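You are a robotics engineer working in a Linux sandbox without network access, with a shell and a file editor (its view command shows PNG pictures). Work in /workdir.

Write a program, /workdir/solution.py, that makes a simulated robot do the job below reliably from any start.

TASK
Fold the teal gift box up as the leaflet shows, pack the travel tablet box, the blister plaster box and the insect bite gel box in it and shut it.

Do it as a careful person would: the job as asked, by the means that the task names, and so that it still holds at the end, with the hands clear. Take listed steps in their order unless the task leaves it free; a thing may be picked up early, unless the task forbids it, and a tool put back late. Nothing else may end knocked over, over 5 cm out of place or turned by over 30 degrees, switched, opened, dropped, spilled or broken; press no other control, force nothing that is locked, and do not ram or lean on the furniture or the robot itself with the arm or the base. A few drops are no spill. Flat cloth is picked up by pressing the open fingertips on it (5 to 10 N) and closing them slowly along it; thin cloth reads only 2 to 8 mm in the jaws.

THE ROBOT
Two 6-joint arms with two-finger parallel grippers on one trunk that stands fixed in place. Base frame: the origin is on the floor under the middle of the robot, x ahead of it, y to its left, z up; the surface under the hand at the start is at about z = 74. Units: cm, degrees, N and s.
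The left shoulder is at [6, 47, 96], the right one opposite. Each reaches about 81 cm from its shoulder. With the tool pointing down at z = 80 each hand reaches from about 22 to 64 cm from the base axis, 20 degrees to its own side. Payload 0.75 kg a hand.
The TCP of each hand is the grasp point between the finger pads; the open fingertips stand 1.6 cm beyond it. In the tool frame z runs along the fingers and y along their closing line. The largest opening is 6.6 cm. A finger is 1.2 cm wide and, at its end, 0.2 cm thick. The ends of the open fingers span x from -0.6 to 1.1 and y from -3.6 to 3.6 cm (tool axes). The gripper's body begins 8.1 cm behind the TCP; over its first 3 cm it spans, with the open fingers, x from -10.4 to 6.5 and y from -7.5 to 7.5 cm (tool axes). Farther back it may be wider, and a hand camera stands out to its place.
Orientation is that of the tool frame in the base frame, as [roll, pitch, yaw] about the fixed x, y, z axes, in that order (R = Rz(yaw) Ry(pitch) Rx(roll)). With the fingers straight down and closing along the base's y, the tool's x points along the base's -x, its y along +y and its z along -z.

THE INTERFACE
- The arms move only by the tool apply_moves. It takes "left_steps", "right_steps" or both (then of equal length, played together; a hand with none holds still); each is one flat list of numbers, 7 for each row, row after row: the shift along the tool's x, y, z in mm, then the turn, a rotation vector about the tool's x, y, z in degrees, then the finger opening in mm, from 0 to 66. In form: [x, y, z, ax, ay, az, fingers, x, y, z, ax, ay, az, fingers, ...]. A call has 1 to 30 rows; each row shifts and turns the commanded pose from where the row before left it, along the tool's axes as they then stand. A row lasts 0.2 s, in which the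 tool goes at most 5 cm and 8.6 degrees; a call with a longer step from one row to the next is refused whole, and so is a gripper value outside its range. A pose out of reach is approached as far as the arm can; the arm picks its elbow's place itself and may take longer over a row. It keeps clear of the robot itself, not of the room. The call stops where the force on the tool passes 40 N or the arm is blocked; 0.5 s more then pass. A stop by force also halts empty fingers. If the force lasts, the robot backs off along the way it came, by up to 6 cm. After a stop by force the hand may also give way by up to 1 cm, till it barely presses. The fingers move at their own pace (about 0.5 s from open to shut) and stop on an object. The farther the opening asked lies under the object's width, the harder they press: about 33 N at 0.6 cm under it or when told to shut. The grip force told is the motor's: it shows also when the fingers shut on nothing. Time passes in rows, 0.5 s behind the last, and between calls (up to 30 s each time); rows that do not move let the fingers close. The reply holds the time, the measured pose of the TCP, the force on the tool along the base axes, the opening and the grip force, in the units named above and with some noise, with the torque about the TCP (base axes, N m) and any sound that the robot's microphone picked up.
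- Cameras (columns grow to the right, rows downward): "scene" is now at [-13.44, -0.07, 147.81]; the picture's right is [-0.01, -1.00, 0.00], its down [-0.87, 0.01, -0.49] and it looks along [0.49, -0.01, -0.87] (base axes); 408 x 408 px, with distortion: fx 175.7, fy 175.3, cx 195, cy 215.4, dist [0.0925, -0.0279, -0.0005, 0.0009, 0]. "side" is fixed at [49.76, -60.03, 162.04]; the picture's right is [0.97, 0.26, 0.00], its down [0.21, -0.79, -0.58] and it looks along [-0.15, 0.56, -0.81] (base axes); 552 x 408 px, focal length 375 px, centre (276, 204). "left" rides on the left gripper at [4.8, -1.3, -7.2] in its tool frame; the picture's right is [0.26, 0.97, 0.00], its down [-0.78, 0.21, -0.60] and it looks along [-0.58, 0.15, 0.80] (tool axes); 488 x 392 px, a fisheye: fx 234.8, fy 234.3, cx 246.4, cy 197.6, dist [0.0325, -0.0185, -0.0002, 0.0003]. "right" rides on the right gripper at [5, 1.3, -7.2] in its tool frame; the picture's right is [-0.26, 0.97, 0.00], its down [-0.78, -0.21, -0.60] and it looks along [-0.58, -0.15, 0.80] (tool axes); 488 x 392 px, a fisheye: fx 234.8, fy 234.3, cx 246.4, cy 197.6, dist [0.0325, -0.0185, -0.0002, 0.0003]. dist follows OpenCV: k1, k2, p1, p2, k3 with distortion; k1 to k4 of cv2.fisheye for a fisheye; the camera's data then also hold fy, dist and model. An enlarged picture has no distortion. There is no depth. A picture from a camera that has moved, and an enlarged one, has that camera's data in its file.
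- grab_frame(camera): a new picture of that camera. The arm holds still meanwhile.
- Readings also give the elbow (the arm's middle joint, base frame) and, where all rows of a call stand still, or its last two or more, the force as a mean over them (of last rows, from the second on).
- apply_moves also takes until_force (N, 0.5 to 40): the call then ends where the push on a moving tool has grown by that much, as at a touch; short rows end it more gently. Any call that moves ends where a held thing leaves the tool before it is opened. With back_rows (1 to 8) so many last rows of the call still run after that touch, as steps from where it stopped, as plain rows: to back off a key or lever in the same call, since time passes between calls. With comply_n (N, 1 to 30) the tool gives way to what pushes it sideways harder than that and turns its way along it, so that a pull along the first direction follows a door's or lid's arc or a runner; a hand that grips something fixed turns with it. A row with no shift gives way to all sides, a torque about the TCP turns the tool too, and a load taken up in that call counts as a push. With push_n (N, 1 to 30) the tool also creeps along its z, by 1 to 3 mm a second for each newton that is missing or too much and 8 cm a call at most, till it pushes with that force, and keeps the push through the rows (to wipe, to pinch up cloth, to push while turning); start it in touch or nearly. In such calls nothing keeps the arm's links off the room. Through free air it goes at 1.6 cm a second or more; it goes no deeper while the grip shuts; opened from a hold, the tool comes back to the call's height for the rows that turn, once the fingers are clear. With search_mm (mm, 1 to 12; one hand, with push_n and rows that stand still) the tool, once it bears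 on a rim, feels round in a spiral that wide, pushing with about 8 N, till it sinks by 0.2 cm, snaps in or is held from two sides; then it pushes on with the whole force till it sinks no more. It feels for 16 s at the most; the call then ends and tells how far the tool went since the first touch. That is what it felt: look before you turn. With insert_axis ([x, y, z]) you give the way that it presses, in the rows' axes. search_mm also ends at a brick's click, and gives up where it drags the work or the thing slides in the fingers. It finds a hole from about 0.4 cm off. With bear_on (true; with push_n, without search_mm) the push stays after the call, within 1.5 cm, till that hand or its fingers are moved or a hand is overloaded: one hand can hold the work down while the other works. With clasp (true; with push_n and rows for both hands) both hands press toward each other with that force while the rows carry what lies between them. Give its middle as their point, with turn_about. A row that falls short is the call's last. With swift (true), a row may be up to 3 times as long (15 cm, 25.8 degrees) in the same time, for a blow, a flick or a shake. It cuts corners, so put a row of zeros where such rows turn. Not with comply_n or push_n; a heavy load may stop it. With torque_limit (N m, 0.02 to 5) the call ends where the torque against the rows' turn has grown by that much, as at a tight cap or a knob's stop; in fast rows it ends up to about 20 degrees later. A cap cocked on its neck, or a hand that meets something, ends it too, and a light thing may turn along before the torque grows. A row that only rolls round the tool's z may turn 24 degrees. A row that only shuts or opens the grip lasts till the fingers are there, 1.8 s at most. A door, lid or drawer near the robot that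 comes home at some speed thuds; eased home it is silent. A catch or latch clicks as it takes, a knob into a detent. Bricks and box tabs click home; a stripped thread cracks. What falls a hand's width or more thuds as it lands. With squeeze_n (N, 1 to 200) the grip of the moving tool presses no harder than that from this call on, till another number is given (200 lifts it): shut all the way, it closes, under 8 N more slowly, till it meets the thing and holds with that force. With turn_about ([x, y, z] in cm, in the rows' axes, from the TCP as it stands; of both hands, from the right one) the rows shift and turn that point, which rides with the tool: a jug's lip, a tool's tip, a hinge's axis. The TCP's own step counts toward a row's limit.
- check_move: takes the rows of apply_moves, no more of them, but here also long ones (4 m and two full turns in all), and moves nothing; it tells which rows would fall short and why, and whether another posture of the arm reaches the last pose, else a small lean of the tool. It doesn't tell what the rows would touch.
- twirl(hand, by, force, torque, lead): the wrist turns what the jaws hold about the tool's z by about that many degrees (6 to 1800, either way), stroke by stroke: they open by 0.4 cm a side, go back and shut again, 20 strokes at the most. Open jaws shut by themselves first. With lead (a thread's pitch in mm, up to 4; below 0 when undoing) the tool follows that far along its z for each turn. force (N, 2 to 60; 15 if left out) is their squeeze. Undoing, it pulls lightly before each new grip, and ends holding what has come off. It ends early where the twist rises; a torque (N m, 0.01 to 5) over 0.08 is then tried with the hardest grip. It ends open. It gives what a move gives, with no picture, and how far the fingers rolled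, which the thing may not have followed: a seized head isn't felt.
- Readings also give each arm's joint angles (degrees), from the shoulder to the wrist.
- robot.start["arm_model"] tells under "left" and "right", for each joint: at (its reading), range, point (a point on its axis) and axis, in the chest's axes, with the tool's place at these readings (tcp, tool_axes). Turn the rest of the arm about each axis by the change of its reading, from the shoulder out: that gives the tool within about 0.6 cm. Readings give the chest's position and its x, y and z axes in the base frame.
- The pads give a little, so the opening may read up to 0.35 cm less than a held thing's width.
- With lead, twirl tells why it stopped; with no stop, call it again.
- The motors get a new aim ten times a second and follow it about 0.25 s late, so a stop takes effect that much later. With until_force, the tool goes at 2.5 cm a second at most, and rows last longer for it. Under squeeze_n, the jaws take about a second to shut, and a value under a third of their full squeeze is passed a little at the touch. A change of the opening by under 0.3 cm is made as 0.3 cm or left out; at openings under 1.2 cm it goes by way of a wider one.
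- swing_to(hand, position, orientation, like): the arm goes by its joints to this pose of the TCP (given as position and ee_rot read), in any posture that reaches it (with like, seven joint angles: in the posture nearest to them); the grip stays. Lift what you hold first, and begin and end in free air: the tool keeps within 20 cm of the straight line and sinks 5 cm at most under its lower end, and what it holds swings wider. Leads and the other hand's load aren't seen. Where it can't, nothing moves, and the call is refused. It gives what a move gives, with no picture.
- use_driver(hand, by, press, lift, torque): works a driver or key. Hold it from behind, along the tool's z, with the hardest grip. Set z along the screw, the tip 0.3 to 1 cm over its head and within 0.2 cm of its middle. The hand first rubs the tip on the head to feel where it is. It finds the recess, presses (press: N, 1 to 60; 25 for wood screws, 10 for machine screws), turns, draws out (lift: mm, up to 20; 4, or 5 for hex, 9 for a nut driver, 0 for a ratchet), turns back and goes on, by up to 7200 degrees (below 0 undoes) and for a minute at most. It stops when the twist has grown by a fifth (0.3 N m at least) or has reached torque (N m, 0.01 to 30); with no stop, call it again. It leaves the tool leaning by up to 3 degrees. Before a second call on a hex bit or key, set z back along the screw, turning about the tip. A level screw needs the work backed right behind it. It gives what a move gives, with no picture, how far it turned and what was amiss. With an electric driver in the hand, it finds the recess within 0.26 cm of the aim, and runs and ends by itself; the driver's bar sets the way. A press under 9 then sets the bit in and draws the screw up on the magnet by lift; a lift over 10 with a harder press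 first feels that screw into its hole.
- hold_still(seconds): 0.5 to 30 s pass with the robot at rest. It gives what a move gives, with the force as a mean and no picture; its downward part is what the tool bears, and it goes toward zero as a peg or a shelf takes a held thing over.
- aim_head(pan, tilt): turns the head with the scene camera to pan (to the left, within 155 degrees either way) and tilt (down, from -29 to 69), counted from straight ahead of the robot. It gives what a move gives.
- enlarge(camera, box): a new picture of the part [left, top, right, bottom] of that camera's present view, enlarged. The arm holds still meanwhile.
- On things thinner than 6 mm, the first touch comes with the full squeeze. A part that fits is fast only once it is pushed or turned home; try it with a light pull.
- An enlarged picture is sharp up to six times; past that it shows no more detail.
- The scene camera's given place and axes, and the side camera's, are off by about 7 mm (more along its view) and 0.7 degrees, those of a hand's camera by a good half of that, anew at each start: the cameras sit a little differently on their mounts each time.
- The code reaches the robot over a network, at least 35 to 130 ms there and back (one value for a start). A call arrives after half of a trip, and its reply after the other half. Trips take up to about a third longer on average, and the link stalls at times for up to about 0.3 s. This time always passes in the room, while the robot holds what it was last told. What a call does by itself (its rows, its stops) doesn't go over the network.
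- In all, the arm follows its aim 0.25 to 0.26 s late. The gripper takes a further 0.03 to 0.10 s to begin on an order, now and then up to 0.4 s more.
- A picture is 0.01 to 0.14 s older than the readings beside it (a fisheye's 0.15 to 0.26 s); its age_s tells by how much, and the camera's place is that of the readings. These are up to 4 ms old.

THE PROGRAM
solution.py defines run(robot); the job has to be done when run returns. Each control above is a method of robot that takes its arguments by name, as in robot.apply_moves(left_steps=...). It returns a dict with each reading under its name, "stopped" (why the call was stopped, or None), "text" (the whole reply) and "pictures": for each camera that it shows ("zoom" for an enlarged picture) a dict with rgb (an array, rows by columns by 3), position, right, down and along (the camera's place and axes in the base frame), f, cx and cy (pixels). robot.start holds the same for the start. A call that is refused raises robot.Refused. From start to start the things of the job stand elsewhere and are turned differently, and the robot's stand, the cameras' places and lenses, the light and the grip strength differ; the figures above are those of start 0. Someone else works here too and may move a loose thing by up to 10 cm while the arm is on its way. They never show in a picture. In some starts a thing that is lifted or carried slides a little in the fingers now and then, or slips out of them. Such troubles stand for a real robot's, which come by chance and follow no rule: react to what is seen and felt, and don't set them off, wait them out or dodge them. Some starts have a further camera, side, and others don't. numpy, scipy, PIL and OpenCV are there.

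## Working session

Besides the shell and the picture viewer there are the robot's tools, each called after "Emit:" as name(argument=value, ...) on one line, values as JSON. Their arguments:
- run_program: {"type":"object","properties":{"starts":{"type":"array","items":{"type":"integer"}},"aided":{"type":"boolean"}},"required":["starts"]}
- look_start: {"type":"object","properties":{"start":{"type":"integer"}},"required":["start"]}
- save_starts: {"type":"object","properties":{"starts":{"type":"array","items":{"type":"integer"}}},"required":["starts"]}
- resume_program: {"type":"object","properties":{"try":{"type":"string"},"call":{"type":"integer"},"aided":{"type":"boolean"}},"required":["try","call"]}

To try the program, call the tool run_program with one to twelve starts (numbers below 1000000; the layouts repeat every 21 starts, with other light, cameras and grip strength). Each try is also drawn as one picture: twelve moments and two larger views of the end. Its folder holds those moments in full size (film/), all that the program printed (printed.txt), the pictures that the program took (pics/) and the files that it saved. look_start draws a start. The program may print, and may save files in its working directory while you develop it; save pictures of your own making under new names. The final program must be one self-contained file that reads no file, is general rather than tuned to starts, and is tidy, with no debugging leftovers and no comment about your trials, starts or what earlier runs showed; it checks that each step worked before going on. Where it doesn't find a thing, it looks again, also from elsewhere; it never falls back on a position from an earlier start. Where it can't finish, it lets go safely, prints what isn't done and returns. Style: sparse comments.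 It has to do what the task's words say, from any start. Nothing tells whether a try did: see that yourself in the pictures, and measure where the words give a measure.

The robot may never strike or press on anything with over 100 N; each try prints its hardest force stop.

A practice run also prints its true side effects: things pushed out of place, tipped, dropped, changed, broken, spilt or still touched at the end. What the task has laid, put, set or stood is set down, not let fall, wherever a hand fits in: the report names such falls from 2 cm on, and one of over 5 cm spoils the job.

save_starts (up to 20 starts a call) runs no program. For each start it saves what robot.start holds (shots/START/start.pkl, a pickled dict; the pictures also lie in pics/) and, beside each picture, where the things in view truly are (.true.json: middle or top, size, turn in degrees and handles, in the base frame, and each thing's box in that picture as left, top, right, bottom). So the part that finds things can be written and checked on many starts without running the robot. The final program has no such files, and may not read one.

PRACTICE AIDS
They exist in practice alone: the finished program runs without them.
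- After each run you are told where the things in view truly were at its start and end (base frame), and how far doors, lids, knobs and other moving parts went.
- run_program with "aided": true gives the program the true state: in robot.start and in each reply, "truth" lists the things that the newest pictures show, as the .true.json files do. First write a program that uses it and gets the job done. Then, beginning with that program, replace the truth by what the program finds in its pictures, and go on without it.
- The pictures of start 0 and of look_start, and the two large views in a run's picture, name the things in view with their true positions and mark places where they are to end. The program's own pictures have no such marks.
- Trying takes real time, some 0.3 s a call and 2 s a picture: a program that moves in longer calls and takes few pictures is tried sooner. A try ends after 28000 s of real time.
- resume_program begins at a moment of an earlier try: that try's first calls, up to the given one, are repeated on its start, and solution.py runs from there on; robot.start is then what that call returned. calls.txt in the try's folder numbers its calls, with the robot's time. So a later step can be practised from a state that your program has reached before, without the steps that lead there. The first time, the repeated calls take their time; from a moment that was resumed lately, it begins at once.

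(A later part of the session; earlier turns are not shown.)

Emit:
run_program(starts=[8401,8403,8405,8408,8411,8413,8414,8417,8418])

```text
start 8401: the program ran to its end; ended at 1143 s after 579 calls; force stops 0; side effects: none; picture: runs/110_start8401/film.png
truly, at the start (base frame, cm): teal gift box middle [42.4, 13.4, 74.1], turned 159.0 degrees; travel tablet box middle [35.6, 54.2, 74.9], turned 132.0 degrees; teal gift box inside top [42.4, 13.2, 74.3], turned 159.0 degrees; blister plaster box middle [57.5, 41.5, 74.8], turned 110.0 degrees; insect bite gel box middle [49.1, -31.0, 75.0], turned -4.0 degrees; teal gift box lid middle [35.3, -4.9, 74.1], turned to -0.0 degrees (shut 90.0, open 0.0); teal gift box back wall middle [38.7, 4.0, 74.1], turned to -0.0 degrees (shut 90.0, open 0.0); teal gift box lid flap middle [32.0, -13.4, 74.1], turned to 0.0 degrees (shut 90.0, open 0.0); teal gift box left lid wing middle [44.5, -8.8, 74.1], turned to 0.0 degrees (shut 90.0, open 0.0); teal gift box right lid wing middle [25.8, -1.5, 74.1], turned to 0.0 degrees (shut 90.0, open 0.0); teal gift box left back ear middle [49.1, 0.0, 74.1], turned to 0.0 degrees (shut 90.0, open 0.0); teal gift box right back ear middle [28.5, 8.1, 74.1], turned to 0.0 degrees (shut 90.0, open 0.0); teal gift box right front ear middle [35.8, 26.9, 74.1], turned to -0.0 degrees (shut 90.0, open 0.0); teal gift box left side middle [52.7, 9.4, 74.1], turned to 0.0 degrees (shut 90.0, open 0.0); teal gift box right side middle [32.1, 17.4, 74.1], turned to 0.0 degrees (shut 90.0, open 0.0); teal gift box front wall middle [46.1, 22.8, 74.1], turned to -0.0 degrees (shut 90.0, open 0.0)
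truly, at the end (base frame, cm): teal gift box middle [42.2, 3.8, 74.1], turned 177.0 degrees; travel tablet box middle [37.9, 3.3, 75.2], turned 86.0 degrees; teal gift box inside top [42.2, 3.6, 74.3], turned 177.0 degrees; blister plaster box middle [46.9, 3.4, 75.1], turned 87.0 degrees; insect bite gel box middle [42.3, 3.7, 75.3], turned 86.0 degrees; camomile tea box middle [42.5, -74.5, 84.0], turned -90.0 degrees; camomile tea box middle [49.8, -74.5, 84.0], turned -90.0 degrees; teal gift box wall top middle [42.6, 11.1, 79.0], turned to 89.8 degrees (shut 90.0, open 0.0); teal gift box right front ear middle [36.8, 11.4, 76.6], turned to 89.6 degrees (shut 90.0, open 0.0); teal gift box front wall middle [42.6, 11.5, 76.6], turned to 89.4 degrees (shut 90.0, open 0.0); teal gift box inner wall middle [42.6, 10.7, 76.6], turned to 89.4 degrees (shut 90.0, open 0.0); teal gift box lid flap middle [42.5, 10.3, 77.0], turned to 87.0 degrees (shut 90.0, open 0.0); teal gift box left front ear middle [48.3, 10.8, 76.5], turned to 89.6 degrees (shut 90.0, open 0.0); teal gift box back wall middle [41.7, -4.0, 76.6], turned to 87.4 degrees (shut 90.0, open 0.0); teal gift box right back ear middle [35.8, -3.2, 76.6], turned to 89.4 degrees (shut 90.0, open 0.0); teal gift box right side middle [33.5, 4.3, 76.6], turned to 89.2 degrees (shut 90.0, open 0.0)
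truly, parts that move: teal gift box lid turns from 90 (shut) to 0 (open) degrees: -0 at the start, -6.1 to 92.6 on the way, 92.6 at the end; teal gift box back wall turns from 90 (shut) to 0 (open) degrees: -0 at the start, -0 to 90.5 on the way, 87.4 at the end; teal gift box lid flap turns from 90 (shut) to 0 (open) degrees: 0 at the start, -25.6 to 103.9 on the way, 87 at the end; teal gift box left lid wing turns from 90 (shut) to 0 (open) degrees: 0 at the start, 0 to 172 on the way, 94.1 at the end; teal gift box right lid wing turns from 90 (shut) to 0 (open) degrees: 0 at the start, 0 to 172 on the way, 94.3 at the end; teal gift box left back ear turns from 90 (shut) to 0 (open) degrees: 0 at the start, -63.3 to 171.2 on the way, 89.4 at the end; teal gift box right back ear turns from 90 (shut) to 0 (open) degrees: 0 at the start, -34.9 to 163.5 on the way, 89.4 at the end; teal gift box right front ear turns from 90 (shut) to 0 (open) degrees: -0 at the start, -34.9 to 163.6 on the way, 89.6 at the end
Trouble in packing the insect bite gel box: the insect bite gel box is not in the jaws
The gift box is folded, packed and shut.

start 8403: the program ran to its end; ended at 1133 s after 550 calls; force stops 0; side effects: none; picture: runs/110_start8403/film.png
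truly, at the start (base frame, cm): teal gift box middle [49.6, 5.2, 74.1], turned 169.0 degrees; travel tablet box middle [47.6, 35.7, 74.9], turned 79.0 degrees; teal gift box inside top [49.5, 5.0, 74.3], turned 169.0 degrees; blister plaster box middle [66.0, 35.6, 74.8], turned -155.0 degrees; insect bite gel box middle [61.5, -34.4, 75.0], turned -118.0 degrees; teal gift box right back ear middle [36.8, -2.5, 74.1], turned to 0.0 degrees (shut 90.0, open 0.0); teal gift box right lid wing middle [35.9, -12.4, 74.1], turned to 0.0 degrees (shut 90.0, open 0.0); teal gift box back wall middle [47.6, -4.7, 74.1], turned to -0.0 degrees (shut 90.0, open 0.0); teal gift box lid middle [45.8, -14.1, 74.1], turned to 0.0 degrees (shut 90.0, open 0.0); teal gift box right side middle [38.7, 7.3, 74.1], turned to 0.0 degrees (shut 90.0, open 0.0); teal gift box right front ear middle [40.7, 17.4, 74.1], turned to -0.0 degrees (shut 90.0, open 0.0); teal gift box lid flap middle [44.0, -23.0, 74.1], turned to 0.0 degrees (shut 90.0, open 0.0); teal gift box wall top middle [52.0, 17.8, 74.1], turned to -0.0 degrees (shut 90.0, open 0.0); teal gift box front wall middle [51.5, 15.1, 74.1], turned to -0.0 degrees (shut 90.0, open 0.0); teal gift box inner wall middle [52.6, 20.4, 74.1], turned to 0.0 degrees (shut 90.0, open 0.0); teal gift box left lid wing middle [55.6, -16.3, 74.1], turned to 0.0 degrees (shut 90.0, open 0.0)
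truly, at the end (base frame, cm): teal gift box middle [42.6, 3.4, 74.1], turned 177.0 degrees; travel tablet box middle [37.7, 2.6, 75.2], turned 86.0 degrees; teal gift box inside top [42.6, 3.2, 74.3], turned 177.0 degrees; blister plaster box middle [47.1, 2.8, 75.1], turned 87.0 degrees; insect bite gel box middle [42.4, 3.2, 75.3], turned -94.0 degrees; teal gift box wall top middle [43.0, 10.8, 78.9], turned to 91.8 degrees (shut 90.0, open 0.0); teal gift box right front ear middle [37.3, 11.0, 76.5], turned to 89.6 degrees (shut 90.0, open 0.0); teal gift box front wall middle [43.0, 11.1, 76.6], turned to 89.4 degrees (shut 90.0, open 0.0); teal gift box inner wall middle [43.0, 10.4, 76.6], turned to 87.3 degrees (shut 90.0, open 0.0); teal gift box lid flap middle [43.0, 9.9, 76.9], turned to 86.8 degrees (shut 90.0, open 0.0); camomile tea box middle [47.5, -79.5, 84.0], turned -90.0 degrees; teal gift box left front ear middle [48.7, 10.4, 76.6], turned to 89.6 degrees (shut 90.0, open 0.0); camomile tea box middle [54.8, -79.5, 84.0], turned -90.0 degrees; teal gift box back wall middle [42.2, -4.3, 76.6], turned to 87.4 degrees (shut 90.0, open 0.0); teal gift box right back ear middle [36.3, -3.6, 76.5], turned to 89.5 degrees (shut 90.0, open 0.0); teal gift box right side middle [34.0, 3.9, 76.6], turned to 91.4 degrees (shut 90.0, open 0.0)
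truly, parts that move: teal gift box right back ear turns from 90 (shut) to 0 (open) degrees: 0 at the start, -72.7 to 170.5 on the way, 89.5 at the end; teal gift box right lid wing turns from 90 (shut) to 0 (open) degrees: 0 at the start, 0 to 172 on the way, 95.1 at the end; teal gift box back wall turns from 90 (shut) to 0 (open) degrees: -0 at the start, -0 to 90.6 on the way, 87.4 at the end; teal gift box lid turns from 90 (shut) to 0 (open) degrees: 0 at the start, -7.9 to 92.8 on the way, 92.8 at the end; teal gift box right side turns from 90 (shut) to 0 (open) degrees: 0 at the start, 0 to 159.3 on the way, 91.4 at the end; teal gift box right front ear turns from 90 (shut) to 0 (open) degrees: -0 at the start, -72.7 to 162.5 on the way, 89.6 at the end; teal gift box lid flap turns from 90 (shut) to 0 (open) degrees: 0 at the start, -25.2 to 103.7 on the way, 86.8 at the end; teal gift box wall top turns from 90 (shut) to 0 (open) degrees: -0 at the start, -0.1 to 98.5 on the way, 91.8 at the end
Trouble in packing the travel tablet box: the travel tablet box is not in the jaws
The gift box is folded, packed and shut.

start 8405: the program ran to its end; ended at 1122 s after 558 calls; force stops 0; side effects: none; picture: runs/110_start8405/film.png
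truly, at the start (base frame, cm): teal gift box middle [38.8, 5.7, 74.1], turned -174.0 degrees; travel tablet box middle [44.7, 31.7, 74.9], turned 88.0 degrees; teal gift box inside top [38.8, 5.5, 74.3], turned -174.0 degrees; blister plaster box middle [60.3, 36.1, 74.8], turned 69.0 degrees; insect bite gel box middle [46.9, -33.7, 75.0], turned -110.0 degrees; teal gift box inner wall middle [37.3, 21.1, 74.1], turned to 0.0 degrees (shut 90.0, open 0.0); teal gift box wall top middle [37.5, 18.4, 74.1], turned to -0.0 degrees (shut 90.0, open 0.0); teal gift box front wall middle [37.8, 15.7, 74.1], turned to -0.0 degrees (shut 90.0, open 0.0); teal gift box back wall middle [39.8, -4.3, 74.1], turned to -0.0 degrees (shut 90.0, open 0.0); teal gift box right back ear middle [28.8, -5.4, 74.1], turned to 0.0 degrees (shut 90.0, open 0.0); teal gift box right front ear middle [26.8, 14.8, 74.1], turned to -0.0 degrees (shut 90.0, open 0.0); teal gift box left front ear middle [48.8, 17.0, 74.1], turned to -0.0 degrees (shut 90.0, open 0.0); teal gift box lid middle [40.7, -13.9, 74.1], turned to 0.0 degrees (shut 90.0, open 0.0); teal gift box right lid wing middle [30.7, -15.1, 74.1], turned to 0.0 degrees (shut 90.0, open 0.0); teal gift box right side middle [27.8, 4.6, 74.1], turned to 0.0 degrees (shut 90.0, open 0.0); teal gift box left back ear middle [50.8, -3.2, 74.1], turned to 0.0 degrees (shut 90.0, open 0.0)
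truly, at the end (base frame, cm): teal gift box middle [41.7, 3.1, 74.1], turned 177.0 degrees; travel tablet box middle [37.0, 2.4, 75.2], turned 87.0 degrees; teal gift box inside top [41.7, 2.9, 74.3], turned 177.0 degrees; blister plaster box middle [46.1, 1.9, 75.1], turned -94.0 degrees; insect bite gel box middle [41.6, 2.8, 75.3], turned -94.0 degrees; teal gift box wall top middle [42.1, 10.4, 78.9], turned to 91.9 degrees (shut 90.0, open 0.0); teal gift box right front ear middle [36.3, 10.7, 76.6], turned to 89.6 degrees (shut 90.0, open 0.0); teal gift box front wall middle [42.1, 10.7, 76.6], turned to 89.4 degrees (shut 90.0, open 0.0); teal gift box inner wall middle [42.0, 10.0, 76.6], turned to 87.3 degrees (shut 90.0, open 0.0); teal gift box lid flap middle [42.0, 9.6, 77.0], turned to 86.9 degrees (shut 90.0, open 0.0); teal gift box left front ear middle [47.7, 10.1, 76.5], turned to 89.6 degrees (shut 90.0, open 0.0); face cream pot middle [42.7, 81.7, 110.9], turned -81.0 degrees; zinc capsule box middle [41.9, -84.1, 111.0], turned -90.0 degrees; teal gift box back wall middle [41.3, -4.7, 76.6], turned to 87.4 degrees (shut 90.0, open 0.0); camomile tea box middle [42.5, -84.5, 84.0], turned -90.0 degrees; teal gift box right back ear middle [35.3, -4.0, 76.6], turned to 89.4 degrees (shut 90.0, open 0.0)
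truly, parts that move: teal gift box inner wall turns from 90 (shut) to 0 (open) degrees: 0 at the start, -0.1 to 108.5 on the way, 87.3 at the end; teal gift box wall top turns from 90 (shut) to 0 (open) degrees: -0 at the start, -0 to 97.5 on the way, 91.9 at the end; teal gift box front wall turns from 90 (shut) to 0 (open) degrees: -0 at the start, -0.1 to 90.5 on the way, 89.4 at the end; teal gift box back wall turns from 90 (shut) to 0 (open) degrees: -0 at the start, -0 to 90.6 on the way, 87.4 at the end; teal gift box right back ear turns from 90 (shut) to 0 (open) degrees: 0 at the start, -35.9 to 166.1 on the way, 89.4 at the end; teal gift box right front ear turns from 90 (shut) to 0 (open) degrees: -0 at the start, -36 to 169.3 on the way, 89.6 at the end; teal gift box left front ear turns from 90 (shut) to 0 (open) degrees: -0 at the start, -72.5 to 164.9 on the way, 89.6 at the end; teal gift box lid turns from 90 (shut) to 0 (open) degrees: 0 at the start, -8.6 to 92.7 on the way, 92.7 at the end
The gift box is folded, packed and shut.

start 8408: the program ran to its end; ended at 1073 s after 533 calls; force stops 0; side effects: none; picture: runs/110_start8408/film.png
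truly, at the start (base frame, cm): teal gift box middle [41.1, 15.3, 74.1], turned -174.0 degrees; travel tablet box middle [52.0, 39.9, 74.9], turned 135.0 degrees; teal gift box inside top [41.1, 15.1, 74.3], turned -174.0 degrees; blister plaster box middle [45.3, 52.2, 74.8], turned -141.0 degrees; insect bite gel box middle [39.3, -27.1, 75.0], turned -64.0 degrees; teal gift box right back ear middle [31.2, 4.2, 74.1], turned to 0.0 degrees (shut 90.0, open 0.0); teal gift box right lid wing middle [33.2, -5.6, 74.1], turned to 0.0 degrees (shut 90.0, open 0.0); teal gift box inner wall middle [39.5, 30.7, 74.1], turned to 0.0 degrees (shut 90.0, open 0.0); teal gift box wall top middle [39.8, 28.0, 74.1], turned to -0.0 degrees (shut 90.0, open 0.0); teal gift box right front ear middle [29.1, 24.3, 74.1], turned to -0.0 degrees (shut 90.0, open 0.0); teal gift box front wall middle [40.1, 25.3, 74.1], turned to -0.0 degrees (shut 90.0, open 0.0); teal gift box lid middle [43.2, -4.2, 74.1], turned to 0.0 degrees (shut 90.0, open 0.0); teal gift box back wall middle [42.2, 5.3, 74.1], turned to -0.0 degrees (shut 90.0, open 0.0); teal gift box right side middle [30.1, 14.1, 74.1], turned to 0.0 degrees (shut 90.0, open 0.0); teal gift box lid flap middle [44.1, -13.3, 74.1], turned to 0.0 degrees (shut 90.0, open 0.0); teal gift box left front ear middle [51.1, 26.6, 74.1], turned to -0.0 degrees (shut 90.0, open 0.0)
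truly, at the end (base frame, cm): teal gift box middle [42.0, 3.5, 74.1], turned 178.0 degrees; travel tablet box middle [37.2, 3.7, 75.2], turned 85.0 degrees; teal gift box inside top [42.0, 3.4, 74.3], turned 178.0 degrees; blister plaster box middle [46.6, 2.7, 75.1], turned 87.0 degrees; insect bite gel box middle [41.8, 3.2, 75.3], turned -93.0 degrees; camomile tea box middle [42.5, -74.5, 84.0], turned -90.0 degrees; camomile tea box middle [49.8, -74.5, 84.0], turned -90.0 degrees; teal gift box wall top middle [42.3, 10.9, 79.0], turned to 89.2 degrees (shut 90.0, open 0.0); teal gift box front wall middle [42.3, 11.2, 76.6], turned to 89.4 degrees (shut 90.0, open 0.0); teal gift box inner wall middle [42.3, 10.5, 76.6], turned to 89.9 degrees (shut 90.0, open 0.0); teal gift box lid flap middle [42.2, 10.1, 77.0], turned to 86.9 degrees (shut 90.0, open 0.0); teal gift box left front ear middle [47.9, 10.6, 76.5], turned to 89.6 degrees (shut 90.0, open 0.0); teal gift box back wall middle [41.6, -4.2, 76.6], turned to 87.4 degrees (shut 90.0, open 0.0); teal gift box right back ear middle [35.7, -3.6, 76.5], turned to 89.4 degrees (shut 90.0, open 0.0); teal gift box right side middle [33.3, 3.9, 76.6], turned to 89.9 degrees (shut 90.0, open 0.0); teal gift box right lid wing middle [33.9, 3.5, 77.1], turned to 94.6 degrees (shut 90.0, open 0.0)
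truly, parts that move: teal gift box right back ear turns from 90 (shut) to 0 (open) degrees: 0 at the start, -69.9 to 169.1 on the way, 89.4 at the end; teal gift box right lid wing turns from 90 (shut) to 0 (open) degrees: 0 at the start, 0 to 172 on the way, 94.6 at the end; teal gift box inner wall turns from 90 (shut) to 0 (open) degrees: 0 at the start, -0.1 to 110.7 on the way, 89.9 at the end; teal gift box wall top turns from 90 (shut) to 0 (open) degrees: -0 at the start, -0 to 97.7 on the way, 89.2 at the end; teal gift box right front ear turns from 90 (shut) to 0 (open) degrees: -0 at the start, -70 to 161.2 on the way, 89.6 at the end; teal gift box front wall turns from 90 (shut) to 0 (open) degrees: -0 at the start, -0.1 to 90.5 on the way, 89.4 at the end; teal gift box lid turns from 90 (shut) to 0 (open) degrees: 0 at the start, -8.8 to 92.7 on the way, 92.7 at the end; teal gift box back wall turns from 90 (shut) to 0 (open) degrees: -0 at the start, -0 to 90.6 on the way, 87.4 at the end
The gift box is folded, packed and shut.

start 8411: the program ran to its end; ended at 1194 s after 597 calls; force stops 0; side effects: none; picture: runs/110_start8411/film.png
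truly, at the start (base frame, cm): teal gift box middle [44.7, 2.2, 74.1], turned 150.0 degrees; travel tablet box middle [41.5, 29.5, 74.9], turned -120.0 degrees; teal gift box inside top [44.6, 2.1, 74.3], turned 150.0 degrees; blister plaster box middle [56.2, 25.4, 74.8], turned 54.0 degrees; insect bite gel box middle [48.9, -33.2, 75.0], turned 56.0 degrees; teal gift box right front ear middle [40.2, 16.6, 74.1], turned to -0.0 degrees (shut 90.0, open 0.0); teal gift box right lid wing middle [26.0, -10.1, 74.1], turned to 0.0 degrees (shut 90.0, open 0.0); teal gift box right back ear middle [30.1, -1.0, 74.1], turned to 0.0 degrees (shut 90.0, open 0.0); teal gift box lid middle [34.9, -14.8, 74.1], turned to -0.0 degrees (shut 90.0, open 0.0); teal gift box right side middle [35.1, 7.7, 74.1], turned to 0.0 degrees (shut 90.0, open 0.0); teal gift box back wall middle [39.7, -6.5, 74.1], turned to -0.0 degrees (shut 90.0, open 0.0); teal gift box lid flap middle [30.4, -22.7, 74.1], turned to 0.0 degrees (shut 90.0, open 0.0); teal gift box wall top middle [51.0, 13.3, 74.1], turned to -0.0 degrees (shut 90.0, open 0.0); teal gift box front wall middle [49.7, 11.0, 74.1], turned to -0.0 degrees (shut 90.0, open 0.0); teal gift box inner wall middle [52.4, 15.7, 74.1], turned to -0.0 degrees (shut 90.0, open 0.0); teal gift box left lid wing middle [43.4, -20.1, 74.1], turned to 0.0 degrees (shut 90.0, open 0.0)
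truly, at the end (base frame, cm): teal gift box middle [42.2, 2.7, 74.1], turned 177.0 degrees; travel tablet box middle [37.5, 2.4, 75.2], turned 86.0 degrees; teal gift box inside top [42.2, 2.5, 74.3], turned 177.0 degrees; blister plaster box middle [46.7, 2.0, 75.1], turned -93.0 degrees; insect bite gel box middle [42.0, 2.8, 75.3], turned 88.0 degrees; face cream pot middle [47.7, 76.7, 110.9], turned -81.0 degrees; teal gift box wall top middle [42.6, 10.0, 79.0], turned to 88.9 degrees (shut 90.0, open 0.0); teal gift box right front ear middle [36.9, 10.3, 76.6], turned to 89.6 degrees (shut 90.0, open 0.0); teal gift box front wall middle [42.6, 10.4, 76.6], turned to 89.4 degrees (shut 90.0, open 0.0); teal gift box inner wall middle [42.6, 9.7, 76.6], turned to 90.3 degrees (shut 90.0, open 0.0); teal gift box lid flap middle [42.6, 9.2, 77.0], turned to 86.9 degrees (shut 90.0, open 0.0); teal gift box left front ear middle [48.3, 9.7, 76.5], turned to 89.6 degrees (shut 90.0, open 0.0); teal gift box back wall middle [41.9, -5.1, 76.6], turned to 87.4 degrees (shut 90.0, open 0.0); teal gift box right back ear middle [35.9, -4.3, 76.6], turned to 89.4 degrees (shut 90.0, open 0.0); teal gift box left back ear middle [47.8, -4.9, 76.5], turned to 89.4 degrees (shut 90.0, open 0.0)
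truly, parts that move: teal gift box right front ear turns from 90 (shut) to 0 (open) degrees: -0 at the start, -36.3 to 167.3 on the way, 89.6 at the end; teal gift box right lid wing turns from 90 (shut) to 0 (open) degrees: 0 at the start, -0.3 to 172 on the way, 94.4 at the end; teal gift box right back ear turns from 90 (shut) to 0 (open) degrees: 0 at the start, -36.2 to 166.3 on the way, 89.4 at the end; teal gift box lid turns from 90 (shut) to 0 (open) degrees: -0 at the start, -5.7 to 92.7 on the way, 92.7 at the end; teal gift box right side turns from 90 (shut) to 0 (open) degrees: 0 at the start, 0 to 149.2 on the way, 89.2 at the end; teal gift box back wall turns from 90 (shut) to 0 (open) degrees: -0 at the start, -0 to 90.5 on the way, 87.4 at the end; teal gift box lid flap turns from 90 (shut) to 0 (open) degrees: 0 at the start, -27 to 104.7 on the way, 86.9 at the end; teal gift box wall top turns from 90 (shut) to 0 (open) degrees: -0 at the start, -0.1 to 97.6 on the way, 88.9 at the end
The gift box is folded, packed and shut.

start 8413: the program ran to its end; ended at 1160 s after 564 calls; force stops 0; side effects: none; picture: runs/110_start8413/film.png
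truly, at the start (base frame, cm): teal gift box middle [37.7, 20.9, 74.1], turned 162.0 degrees; travel tablet box middle [40.9, 53.3, 74.9], turned -116.0 degrees; teal gift box inside top [37.7, 20.8, 74.3], turned 162.0 degrees; blister plaster box middle [54.4, 43.7, 74.8], turned -75.0 degrees; insect bite gel box middle [42.6, -26.7, 75.0], turned -46.0 degrees; teal gift box lid middle [31.7, 2.2, 74.1], turned to -0.0 degrees (shut 90.0, open 0.0); teal gift box right lid wing middle [22.1, 5.0, 74.1], turned to 0.0 degrees (shut 90.0, open 0.0); teal gift box back wall middle [34.7, 11.3, 74.1], turned to -0.0 degrees (shut 90.0, open 0.0); teal gift box lid flap middle [29.0, -6.4, 74.1], turned to 0.0 degrees (shut 90.0, open 0.0); teal gift box right back ear middle [24.1, 14.8, 74.1], turned to 0.0 degrees (shut 90.0, open 0.0); teal gift box left lid wing middle [41.2, -1.1, 74.1], turned to 0.0 degrees (shut 90.0, open 0.0); teal gift box right front ear middle [30.3, 34.1, 74.1], turned to -0.0 degrees (shut 90.0, open 0.0); teal gift box left back ear middle [45.2, 8.0, 74.1], turned to 0.0 degrees (shut 90.0, open 0.0); teal gift box right side middle [27.2, 24.3, 74.1], turned to -0.0 degrees (shut 90.0, open 0.0); teal gift box wall top middle [41.6, 33.1, 74.1], turned to -0.0 degrees (shut 90.0, open 0.0); teal gift box inner wall middle [42.4, 35.7, 74.1], turned to -0.0 degrees (shut 90.0, open 0.0)
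truly, at the end (base frame, cm): teal gift box middle [41.9, 2.2, 74.1], turned 177.0 degrees; travel tablet box middle [37.0, 2.0, 75.2], turned 86.0 degrees; teal gift box inside top [41.9, 2.0, 74.3], turned 177.0 degrees; blister plaster box middle [46.5, 1.3, 75.1], turned -94.0 degrees; insect bite gel box middle [41.7, 2.1, 75.3], turned 87.0 degrees; camomile tea box middle [42.5, -74.5, 84.0], turned -90.0 degrees; camomile tea box middle [49.8, -74.5, 84.0], turned -90.0 degrees; teal gift box wall top middle [42.3, 9.5, 79.0], turned to 90.1 degrees (shut 90.0, open 0.0); teal gift box right front ear middle [36.6, 9.8, 76.6], turned to 89.6 degrees (shut 90.0, open 0.0); teal gift box front wall middle [42.3, 9.8, 76.6], turned to 89.4 degrees (shut 90.0, open 0.0); teal gift box inner wall middle [42.3, 9.1, 76.6], turned to 89.1 degrees (shut 90.0, open 0.0); teal gift box lid flap middle [42.2, 8.7, 77.0], turned to 86.9 degrees (shut 90.0, open 0.0); teal gift box left front ear middle [47.9, 9.2, 76.5], turned to 89.6 degrees (shut 90.0, open 0.0); teal gift box back wall middle [41.5, -5.6, 76.6], turned to 87.4 degrees (shut 90.0, open 0.0); teal gift box right back ear middle [35.6, -4.9, 76.5], turned to 89.4 degrees (shut 90.0, open 0.0); teal gift box left back ear middle [47.4, -5.5, 76.5], turned to 89.5 degrees (shut 90.0, open 0.0)
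truly, parts that move: teal gift box lid turns from 90 (shut) to 0 (open) degrees: -0 at the start, -7.8 to 92.7 on the way, 92.7 at the end; teal gift box right lid wing turns from 90 (shut) to 0 (open) degrees: 0 at the start, -0.1 to 172 on the way, 94.4 at the end; teal gift box back wall turns from 90 (shut) to 0 (open) degrees: -0 at the start, -0 to 90.6 on the way, 87.4 at the end; teal gift box lid flap turns from 90 (shut) to 0 (open) degrees: 0 at the start, -25.1 to 105.3 on the way, 86.9 at the end; teal gift box right back ear turns from 90 (shut) to 0 (open) degrees: 0 at the start, -74.6 to 169.3 on the way, 89.4 at the end; teal gift box left lid wing turns from 90 (shut) to 0 (open) degrees: 0 at the start, -0.2 to 172 on the way, 94.1 at the end; teal gift box right front ear turns from 90 (shut) to 0 (open) degrees: -0 at the start, -74.7 to 161.9 on the way, 89.6 at the end; teal gift box left back ear turns from 90 (shut) to 0 (open) degrees: 0 at the start, -65.1 to 168.3 on the way, 89.5 at the end
The gift box is folded, packed and shut.

start 8414: the program ran to its end; ended at 1220 s after 605 calls; force stops 0; side effects: none; picture: runs/110_start8414/film.png
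truly, at the start (base frame, cm): teal gift box middle [47.8, -6.8, 74.1], turned -168.0 degrees; travel tablet box middle [38.5, 18.0, 74.9], turned 108.0 degrees; teal gift box inside top [47.8, -7.0, 74.3], turned -168.0 degrees; blister plaster box middle [63.7, 19.7, 74.8], turned -22.0 degrees; insect bite gel box middle [36.0, -43.1, 75.0], turned 122.0 degrees; teal gift box right front ear middle [34.9, 1.0, 74.1], turned to -0.0 degrees (shut 90.0, open 0.0); teal gift box inner wall middle [44.6, 8.4, 74.1], turned to 0.0 degrees (shut 90.0, open 0.0); teal gift box wall top middle [45.2, 5.7, 74.1], turned to -0.0 degrees (shut 90.0, open 0.0); teal gift box front wall middle [45.7, 3.1, 74.1], turned to -0.0 degrees (shut 90.0, open 0.0); teal gift box right side middle [37.0, -9.1, 74.1], turned to 0.0 degrees (shut 90.0, open 0.0); teal gift box right back ear middle [39.1, -18.9, 74.1], turned to 0.0 degrees (shut 90.0, open 0.0); teal gift box right lid wing middle [42.1, -28.4, 74.1], turned to 0.0 degrees (shut 90.0, open 0.0); teal gift box back wall middle [49.9, -16.7, 74.1], turned to -0.0 degrees (shut 90.0, open 0.0); teal gift box left front ear middle [56.5, 5.5, 74.1], turned to -0.0 degrees (shut 90.0, open 0.0); teal gift box lid middle [51.8, -26.0, 74.1], turned to 0.0 degrees (shut 90.0, open 0.0); teal gift box left side middle [58.6, -4.5, 74.1], turned to 0.0 degrees (shut 90.0, open 0.0)
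truly, at the end (base frame, cm): teal gift box middle [42.3, 2.8, 74.1], turned 177.0 degrees; travel tablet box middle [37.6, 2.5, 75.2], turned 86.0 degrees; teal gift box inside top [42.3, 2.6, 74.3], turned 177.0 degrees; blister plaster box middle [46.7, 1.7, 75.1], turned -93.0 degrees; insect bite gel box middle [42.2, 1.9, 75.3], turned -93.0 degrees; teal gift box wall top middle [42.7, 10.1, 79.0], turned to 89.9 degrees (shut 90.0, open 0.0); teal gift box right front ear middle [36.9, 10.4, 76.6], turned to 89.6 degrees (shut 90.0, open 0.0); teal gift box front wall middle [42.7, 10.5, 76.6], turned to 89.4 degrees (shut 90.0, open 0.0); teal gift box inner wall middle [42.6, 9.8, 76.6], turned to 89.5 degrees (shut 90.0, open 0.0); teal gift box lid flap middle [42.6, 9.3, 77.0], turned to 86.7 degrees (shut 90.0, open 0.0); teal gift box left front ear middle [48.3, 9.9, 76.5], turned to 89.6 degrees (shut 90.0, open 0.0); teal gift box back wall middle [42.0, -5.0, 76.6], turned to 87.4 degrees (shut 90.0, open 0.0); teal gift box right back ear middle [36.0, -4.3, 76.6], turned to 89.4 degrees (shut 90.0, open 0.0)
truly, parts that move: teal gift box right front ear turns from 90 (shut) to 0 (open) degrees: -0 at the start, -50.1 to 158.5 on the way, 89.6 at the end; teal gift box inner wall turns from 90 (shut) to 0 (open) degrees: 0 at the start, -0.1 to 111.8 on the way, 89.5 at the end; teal gift box wall top turns from 90 (shut) to 0 (open) degrees: -0 at the start, -0 to 97.4 on the way, 89.9 at the end; teal gift box front wall turns from 90 (shut) to 0 (open) degrees: -0 at the start, -0.1 to 90.5 on the way, 89.4 at the end; teal gift box right side turns from 90 (shut) to 0 (open) degrees: 0 at the start, 0 to 152.8 on the way, 89.7 at the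 end; teal gift box right back ear turns from 90 (shut) to 0 (open) degrees: 0 at the start, -50 to 166.4 on the way, 89.4 at the end; teal gift box right lid wing turns from 90 (shut) to 0 (open) degrees: 0 at the start, 0 to 172 on the way, 94.3 at the end; teal gift box back wall turns from 90 (shut) to 0 (open) degrees: -0 at the start, -0 to 90.6 on the way, 87.4 at the end
Trouble in packing the travel tablet box: the travel tablet box is not in the jaws
The gift box is folded, packed and shut.

start 8417: the program ran to its end; ended at 1195 s after 585 calls; force stops 0; side effects: none; picture: runs/110_start8417/film.png
truly, at the start (base frame, cm): teal gift box middle [48.2, -14.9, 74.1], turned 10.0 degrees; travel tablet box middle [39.7, 25.9, 74.9], turned 83.0 degrees; teal gift box inside top [48.2, -14.7, 74.3], turned 10.0 degrees; blister plaster box middle [50.1, 24.6, 74.8], turned 20.0 degrees; insect bite gel box middle [57.8, -40.2, 75.0], turned 109.0 degrees; teal gift box left side middle [37.3, -16.7, 74.1], turned to 0.0 degrees (shut 90.0, open 0.0); teal gift box left lid wing middle [34.9, 3.1, 74.1], turned to 0.0 degrees (shut 90.0, open 0.0); teal gift box lid flap middle [43.3, 13.4, 74.1], turned to 0.0 degrees (shut 90.0, open 0.0); teal gift box left front ear middle [39.1, -26.8, 74.1], turned to -0.0 degrees (shut 90.0, open 0.0); teal gift box lid middle [44.8, 4.5, 74.1], turned to 0.0 degrees (shut 90.0, open 0.0); teal gift box left back ear middle [35.6, -6.9, 74.1], turned to 0.0 degrees (shut 90.0, open 0.0); teal gift box front wall middle [49.9, -24.8, 74.1], turned to -0.0 degrees (shut 90.0, open 0.0); teal gift box wall top middle [50.4, -27.5, 74.1], turned to -0.0 degrees (shut 90.0, open 0.0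); teal gift box back wall middle [46.5, -4.9, 74.1], turned to -0.0 degrees (shut 90.0, open 0.0); teal gift box inner wall middle [50.8, -30.1, 74.1], turned to 0.0 degrees (shut 90.0, open 0.0); teal gift box right lid wing middle [54.7, 6.5, 74.1], turned to 0.0 degrees (shut 90.0, open 0.0)
truly, at the end (base frame, cm): teal gift box middle [42.3, -3.4, 74.1], turned 4.0 degrees; travel tablet box middle [37.4, -3.2, 75.2], turned 94.0 degrees; teal gift box inside top [42.3, -3.3, 74.3], turned 4.0 degrees; blister plaster box middle [46.7, -2.6, 75.1], turned -86.0 degrees; insect bite gel box middle [42.0, -3.2, 75.3], turned -85.0 degrees; teal gift box wall top middle [42.8, -10.8, 78.9], turned to 91.3 degrees (shut 90.0, open 0.0); teal gift box left front ear middle [37.1, -11.2, 76.5], turned to 89.6 degrees (shut 90.0, open 0.0); teal gift box front wall middle [42.8, -11.1, 76.6], turned to 89.4 degrees (shut 90.0, open 0.0); teal gift box inner wall middle [42.8, -10.4, 76.6], turned to 88.0 degrees (shut 90.0, open 0.0); teal gift box lid flap middle [42.7, -10.0, 77.0], turned to 86.7 degrees (shut 90.0, open 0.0); teal gift box right front ear middle [48.4, -10.4, 76.5], turned to 89.6 degrees (shut 90.0, open 0.0); teal gift box back wall middle [41.7, 4.3, 76.6], turned to 87.4 degrees (shut 90.0, open 0.0); teal gift box left back ear middle [35.8, 3.5, 76.5], turned to 89.4 degrees (shut 90.0, open 0.0); teal gift box left side middle [33.7, -4.1, 76.6], turned to 90.3 degrees (shut 90.0, open 0.0); teal gift box left lid wing middle [34.2, -3.6, 77.1], turned to 94.4 degrees (shut 90.0, open 0.0)
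truly, parts that move: teal gift box left side turns from 90 (shut) to 0 (open) degrees: 0 at the start, 0 to 158.3 on the way, 90.3 at the end; teal gift box left lid wing turns from 90 (shut) to 0 (open) degrees: 0 at the start, -0.2 to 172 on the way, 94.4 at the end; teal gift box lid flap turns from 90 (shut) to 0 (open) degrees: 0 at the start, -23.7 to 103.9 on the way, 86.7 at the end; teal gift box left front ear turns from 90 (shut) to 0 (open) degrees: -0 at the start, -69.2 to 162.1 on the way, 89.6 at the end; teal gift box lid turns from 90 (shut) to 0 (open) degrees: 0 at the start, -14.8 to 92.8 on the way, 92.7 at the end; teal gift box left back ear turns from 90 (shut) to 0 (open) degrees: 0 at the start, -69.1 to 172 on the way, 89.4 at the end; teal gift box front wall turns from 90 (shut) to 0 (open) degrees: -0 at the start, -0.1 to 90.5 on the way, 89.4 at the end; teal gift box wall top turns from 90 (shut) to 0 (open) degrees: -0 at the start, -0 to 97.8 on the way, 91.3 at the end
The gift box is folded, packed and shut.

start 8418: the program ran to its end; ended at 1156 s after 560 calls; force stops 0; side effects: none; picture: runs/110_start8418/film.png
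truly, at the start (base frame, cm): teal gift box middle [48.9, 2.5, 74.1], turned 162.0 degrees; travel tablet box middle [44.8, 34.2, 74.9], turned 46.0 degrees; teal gift box inside top [48.8, 2.3, 74.3], turned 162.0 degrees; blister plaster box middle [40.8, 21.6, 74.8], turned 18.0 degrees; insect bite gel box middle [52.7, -42.9, 75.0], turned -141.0 degrees; teal gift box right lid wing middle [33.1, -13.3, 74.1], turned to 0.0 degrees (shut 90.0, open 0.0); teal gift box right back ear middle [35.3, -3.6, 74.1], turned to 0.0 degrees (shut 90.0, open 0.0); teal gift box lid middle [42.7, -16.2, 74.1], turned to 0.0 degrees (shut 90.0, open 0.0); teal gift box back wall middle [45.7, -7.1, 74.1], turned to -0.0 degrees (shut 90.0, open 0.0); teal gift box right front ear middle [41.6, 15.7, 74.1], turned to -0.0 degrees (shut 90.0, open 0.0); teal gift box right side middle [38.4, 6.0, 74.1], turned to 0.0 degrees (shut 90.0, open 0.0); teal gift box lid flap middle [39.9, -24.8, 74.1], turned to 0.0 degrees (shut 90.0, open 0.0); teal gift box left lid wing middle [52.2, -19.6, 74.1], turned to 0.0 degrees (shut 90.0, open 0.0); teal gift box front wall middle [52.0, 12.1, 74.1], turned to -0.0 degrees (shut 90.0, open 0.0); teal gift box left back ear middle [56.2, -10.5, 74.1], turned to 0.0 degrees (shut 90.0, open 0.0); teal gift box wall top middle [52.9, 14.7, 74.1], turned to -0.0 degrees (shut 90.0, open 0.0)
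truly, at the end (base frame, cm): teal gift box middle [42.9, 2.9, 74.1], turned 176.0 degrees; travel tablet box middle [38.3, 2.7, 75.2], turned -95.0 degrees; teal gift box inside top [42.9, 2.7, 74.3], turned 176.0 degrees; blister plaster box middle [47.4, 2.4, 75.1], turned -95.0 degrees; insect bite gel box middle [42.9, 3.2, 75.3], turned -95.0 degrees; teal gift box wall top middle [43.5, 10.2, 78.9], turned to 91.3 degrees (shut 90.0, open 0.0); teal gift box right front ear middle [37.8, 10.6, 76.5], turned to 89.6 degrees (shut 90.0, open 0.0); teal gift box front wall middle [43.5, 10.6, 76.6], turned to 89.4 degrees (shut 90.0, open 0.0); teal gift box inner wall middle [43.4, 9.8, 76.6], turned to 87.9 degrees (shut 90.0, open 0.0); teal gift box lid flap middle [43.4, 9.4, 77.0], turned to 86.9 degrees (shut 90.0, open 0.0); teal gift box left front ear middle [49.1, 9.8, 76.5], turned to 89.6 degrees (shut 90.0, open 0.0); teal gift box back wall middle [42.3, -4.9, 76.6], turned to 87.4 degrees (shut 90.0, open 0.0); teal gift box right back ear middle [36.5, -4.0, 76.5], turned to 89.5 degrees (shut 90.0, open 0.0); teal gift box right side middle [34.3, 3.5, 76.6], turned to 91.5 degrees (shut 90.0, open 0.0); teal gift box right lid wing middle [34.8, 3.1, 77.1], turned to 94.4 degrees (shut 90.0, open 0.0)
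truly, parts that move: teal gift box right lid wing turns from 90 (shut) to 0 (open) degrees: 0 at the start, -0.3 to 172 on the way, 94.4 at the end; teal gift box right back ear turns from 90 (shut) to 0 (open) degrees: 0 at the start, -74.8 to 171.2 on the way, 89.5 at the end; teal gift box lid turns from 90 (shut) to 0 (open) degrees: 0 at the start, -7.6 to 92.7 on the way, 92.7 at the end; teal gift box back wall turns from 90 (shut) to 0 (open) degrees: -0 at the start, -0 to 90.6 on the way, 87.4 at the end; teal gift box right front ear turns from 90 (shut) to 0 (open) degrees: -0 at the start, -74.8 to 162.6 on the way, 89.6 at the end; teal gift box right side turns from 90 (shut) to 0 (open) degrees: 0 at the start, 0 to 159.8 on the way, 91.5 at the end; teal gift box lid flap turns from 90 (shut) to 0 (open) degrees: 0 at the start, -23.7 to 103.8 on the way, 86.9 at the end; teal gift box left lid wing turns from 90 (shut) to 0 (open) degrees: 0 at the start, 0 to 172 on the way, 94.3 at the end
The gift box is folded, packed and shut.
```

```bash
cd /workdir && cat dev/picks.py | head -40; python3 dev/picks.py runs/109_start8404 runs/109_start8419 runs/110_start8401 runs/110_start8403 runs/110_start8414 2>&1 | head -80; ls runs/110_start8401; head -5 runs/110_start8401/calls.txt; grep -n "not in the jaws" solution.py
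```

```text
import sys
for r in sys.argv[1:]:
    L=[l.split() for l in open(f'/workdir/runs/{r}/calls.txt')]
    print(r)
    for i,l in enumerate(L):
        if l[3]=='grab_frame' and float(l[1])>70:
            j=next(k for k in range(i+1,len(L)) if L[k][3]!='apply_moves')
            if j-i>7: print('  ',l[1],' '.join('%.1f'%(float(L[k][1])-float(L[k-1][1])) for k in range(i+1,j)))
Traceback (most recent call last):
  File "/workdir/dev/picks.py", line 3, in <module>
    L=[l.split() for l in open(f'/workdir/runs/{r}/calls.txt')]
                          ~~~~^^^^^^^^^^^^^^^^^^^^^^^^^^^^^^^^
FileNotFoundError: [Errno 2] No such file or directory: '/workdir/runs/runs/109_start8404/calls.txt'
calls.txt
film
film.png
pics
printed.txt
solution.py
1 1.3 s swing_to
2 3.2 s swing_to
3 3.3 s grab_frame
4 3.6 s enlarge
5 7.2 s apply_moves
1368:            raise Stopped('the card is not in the jaws')
1615:            raise Stopped('the %s is not in the jaws' % carton.name)
```

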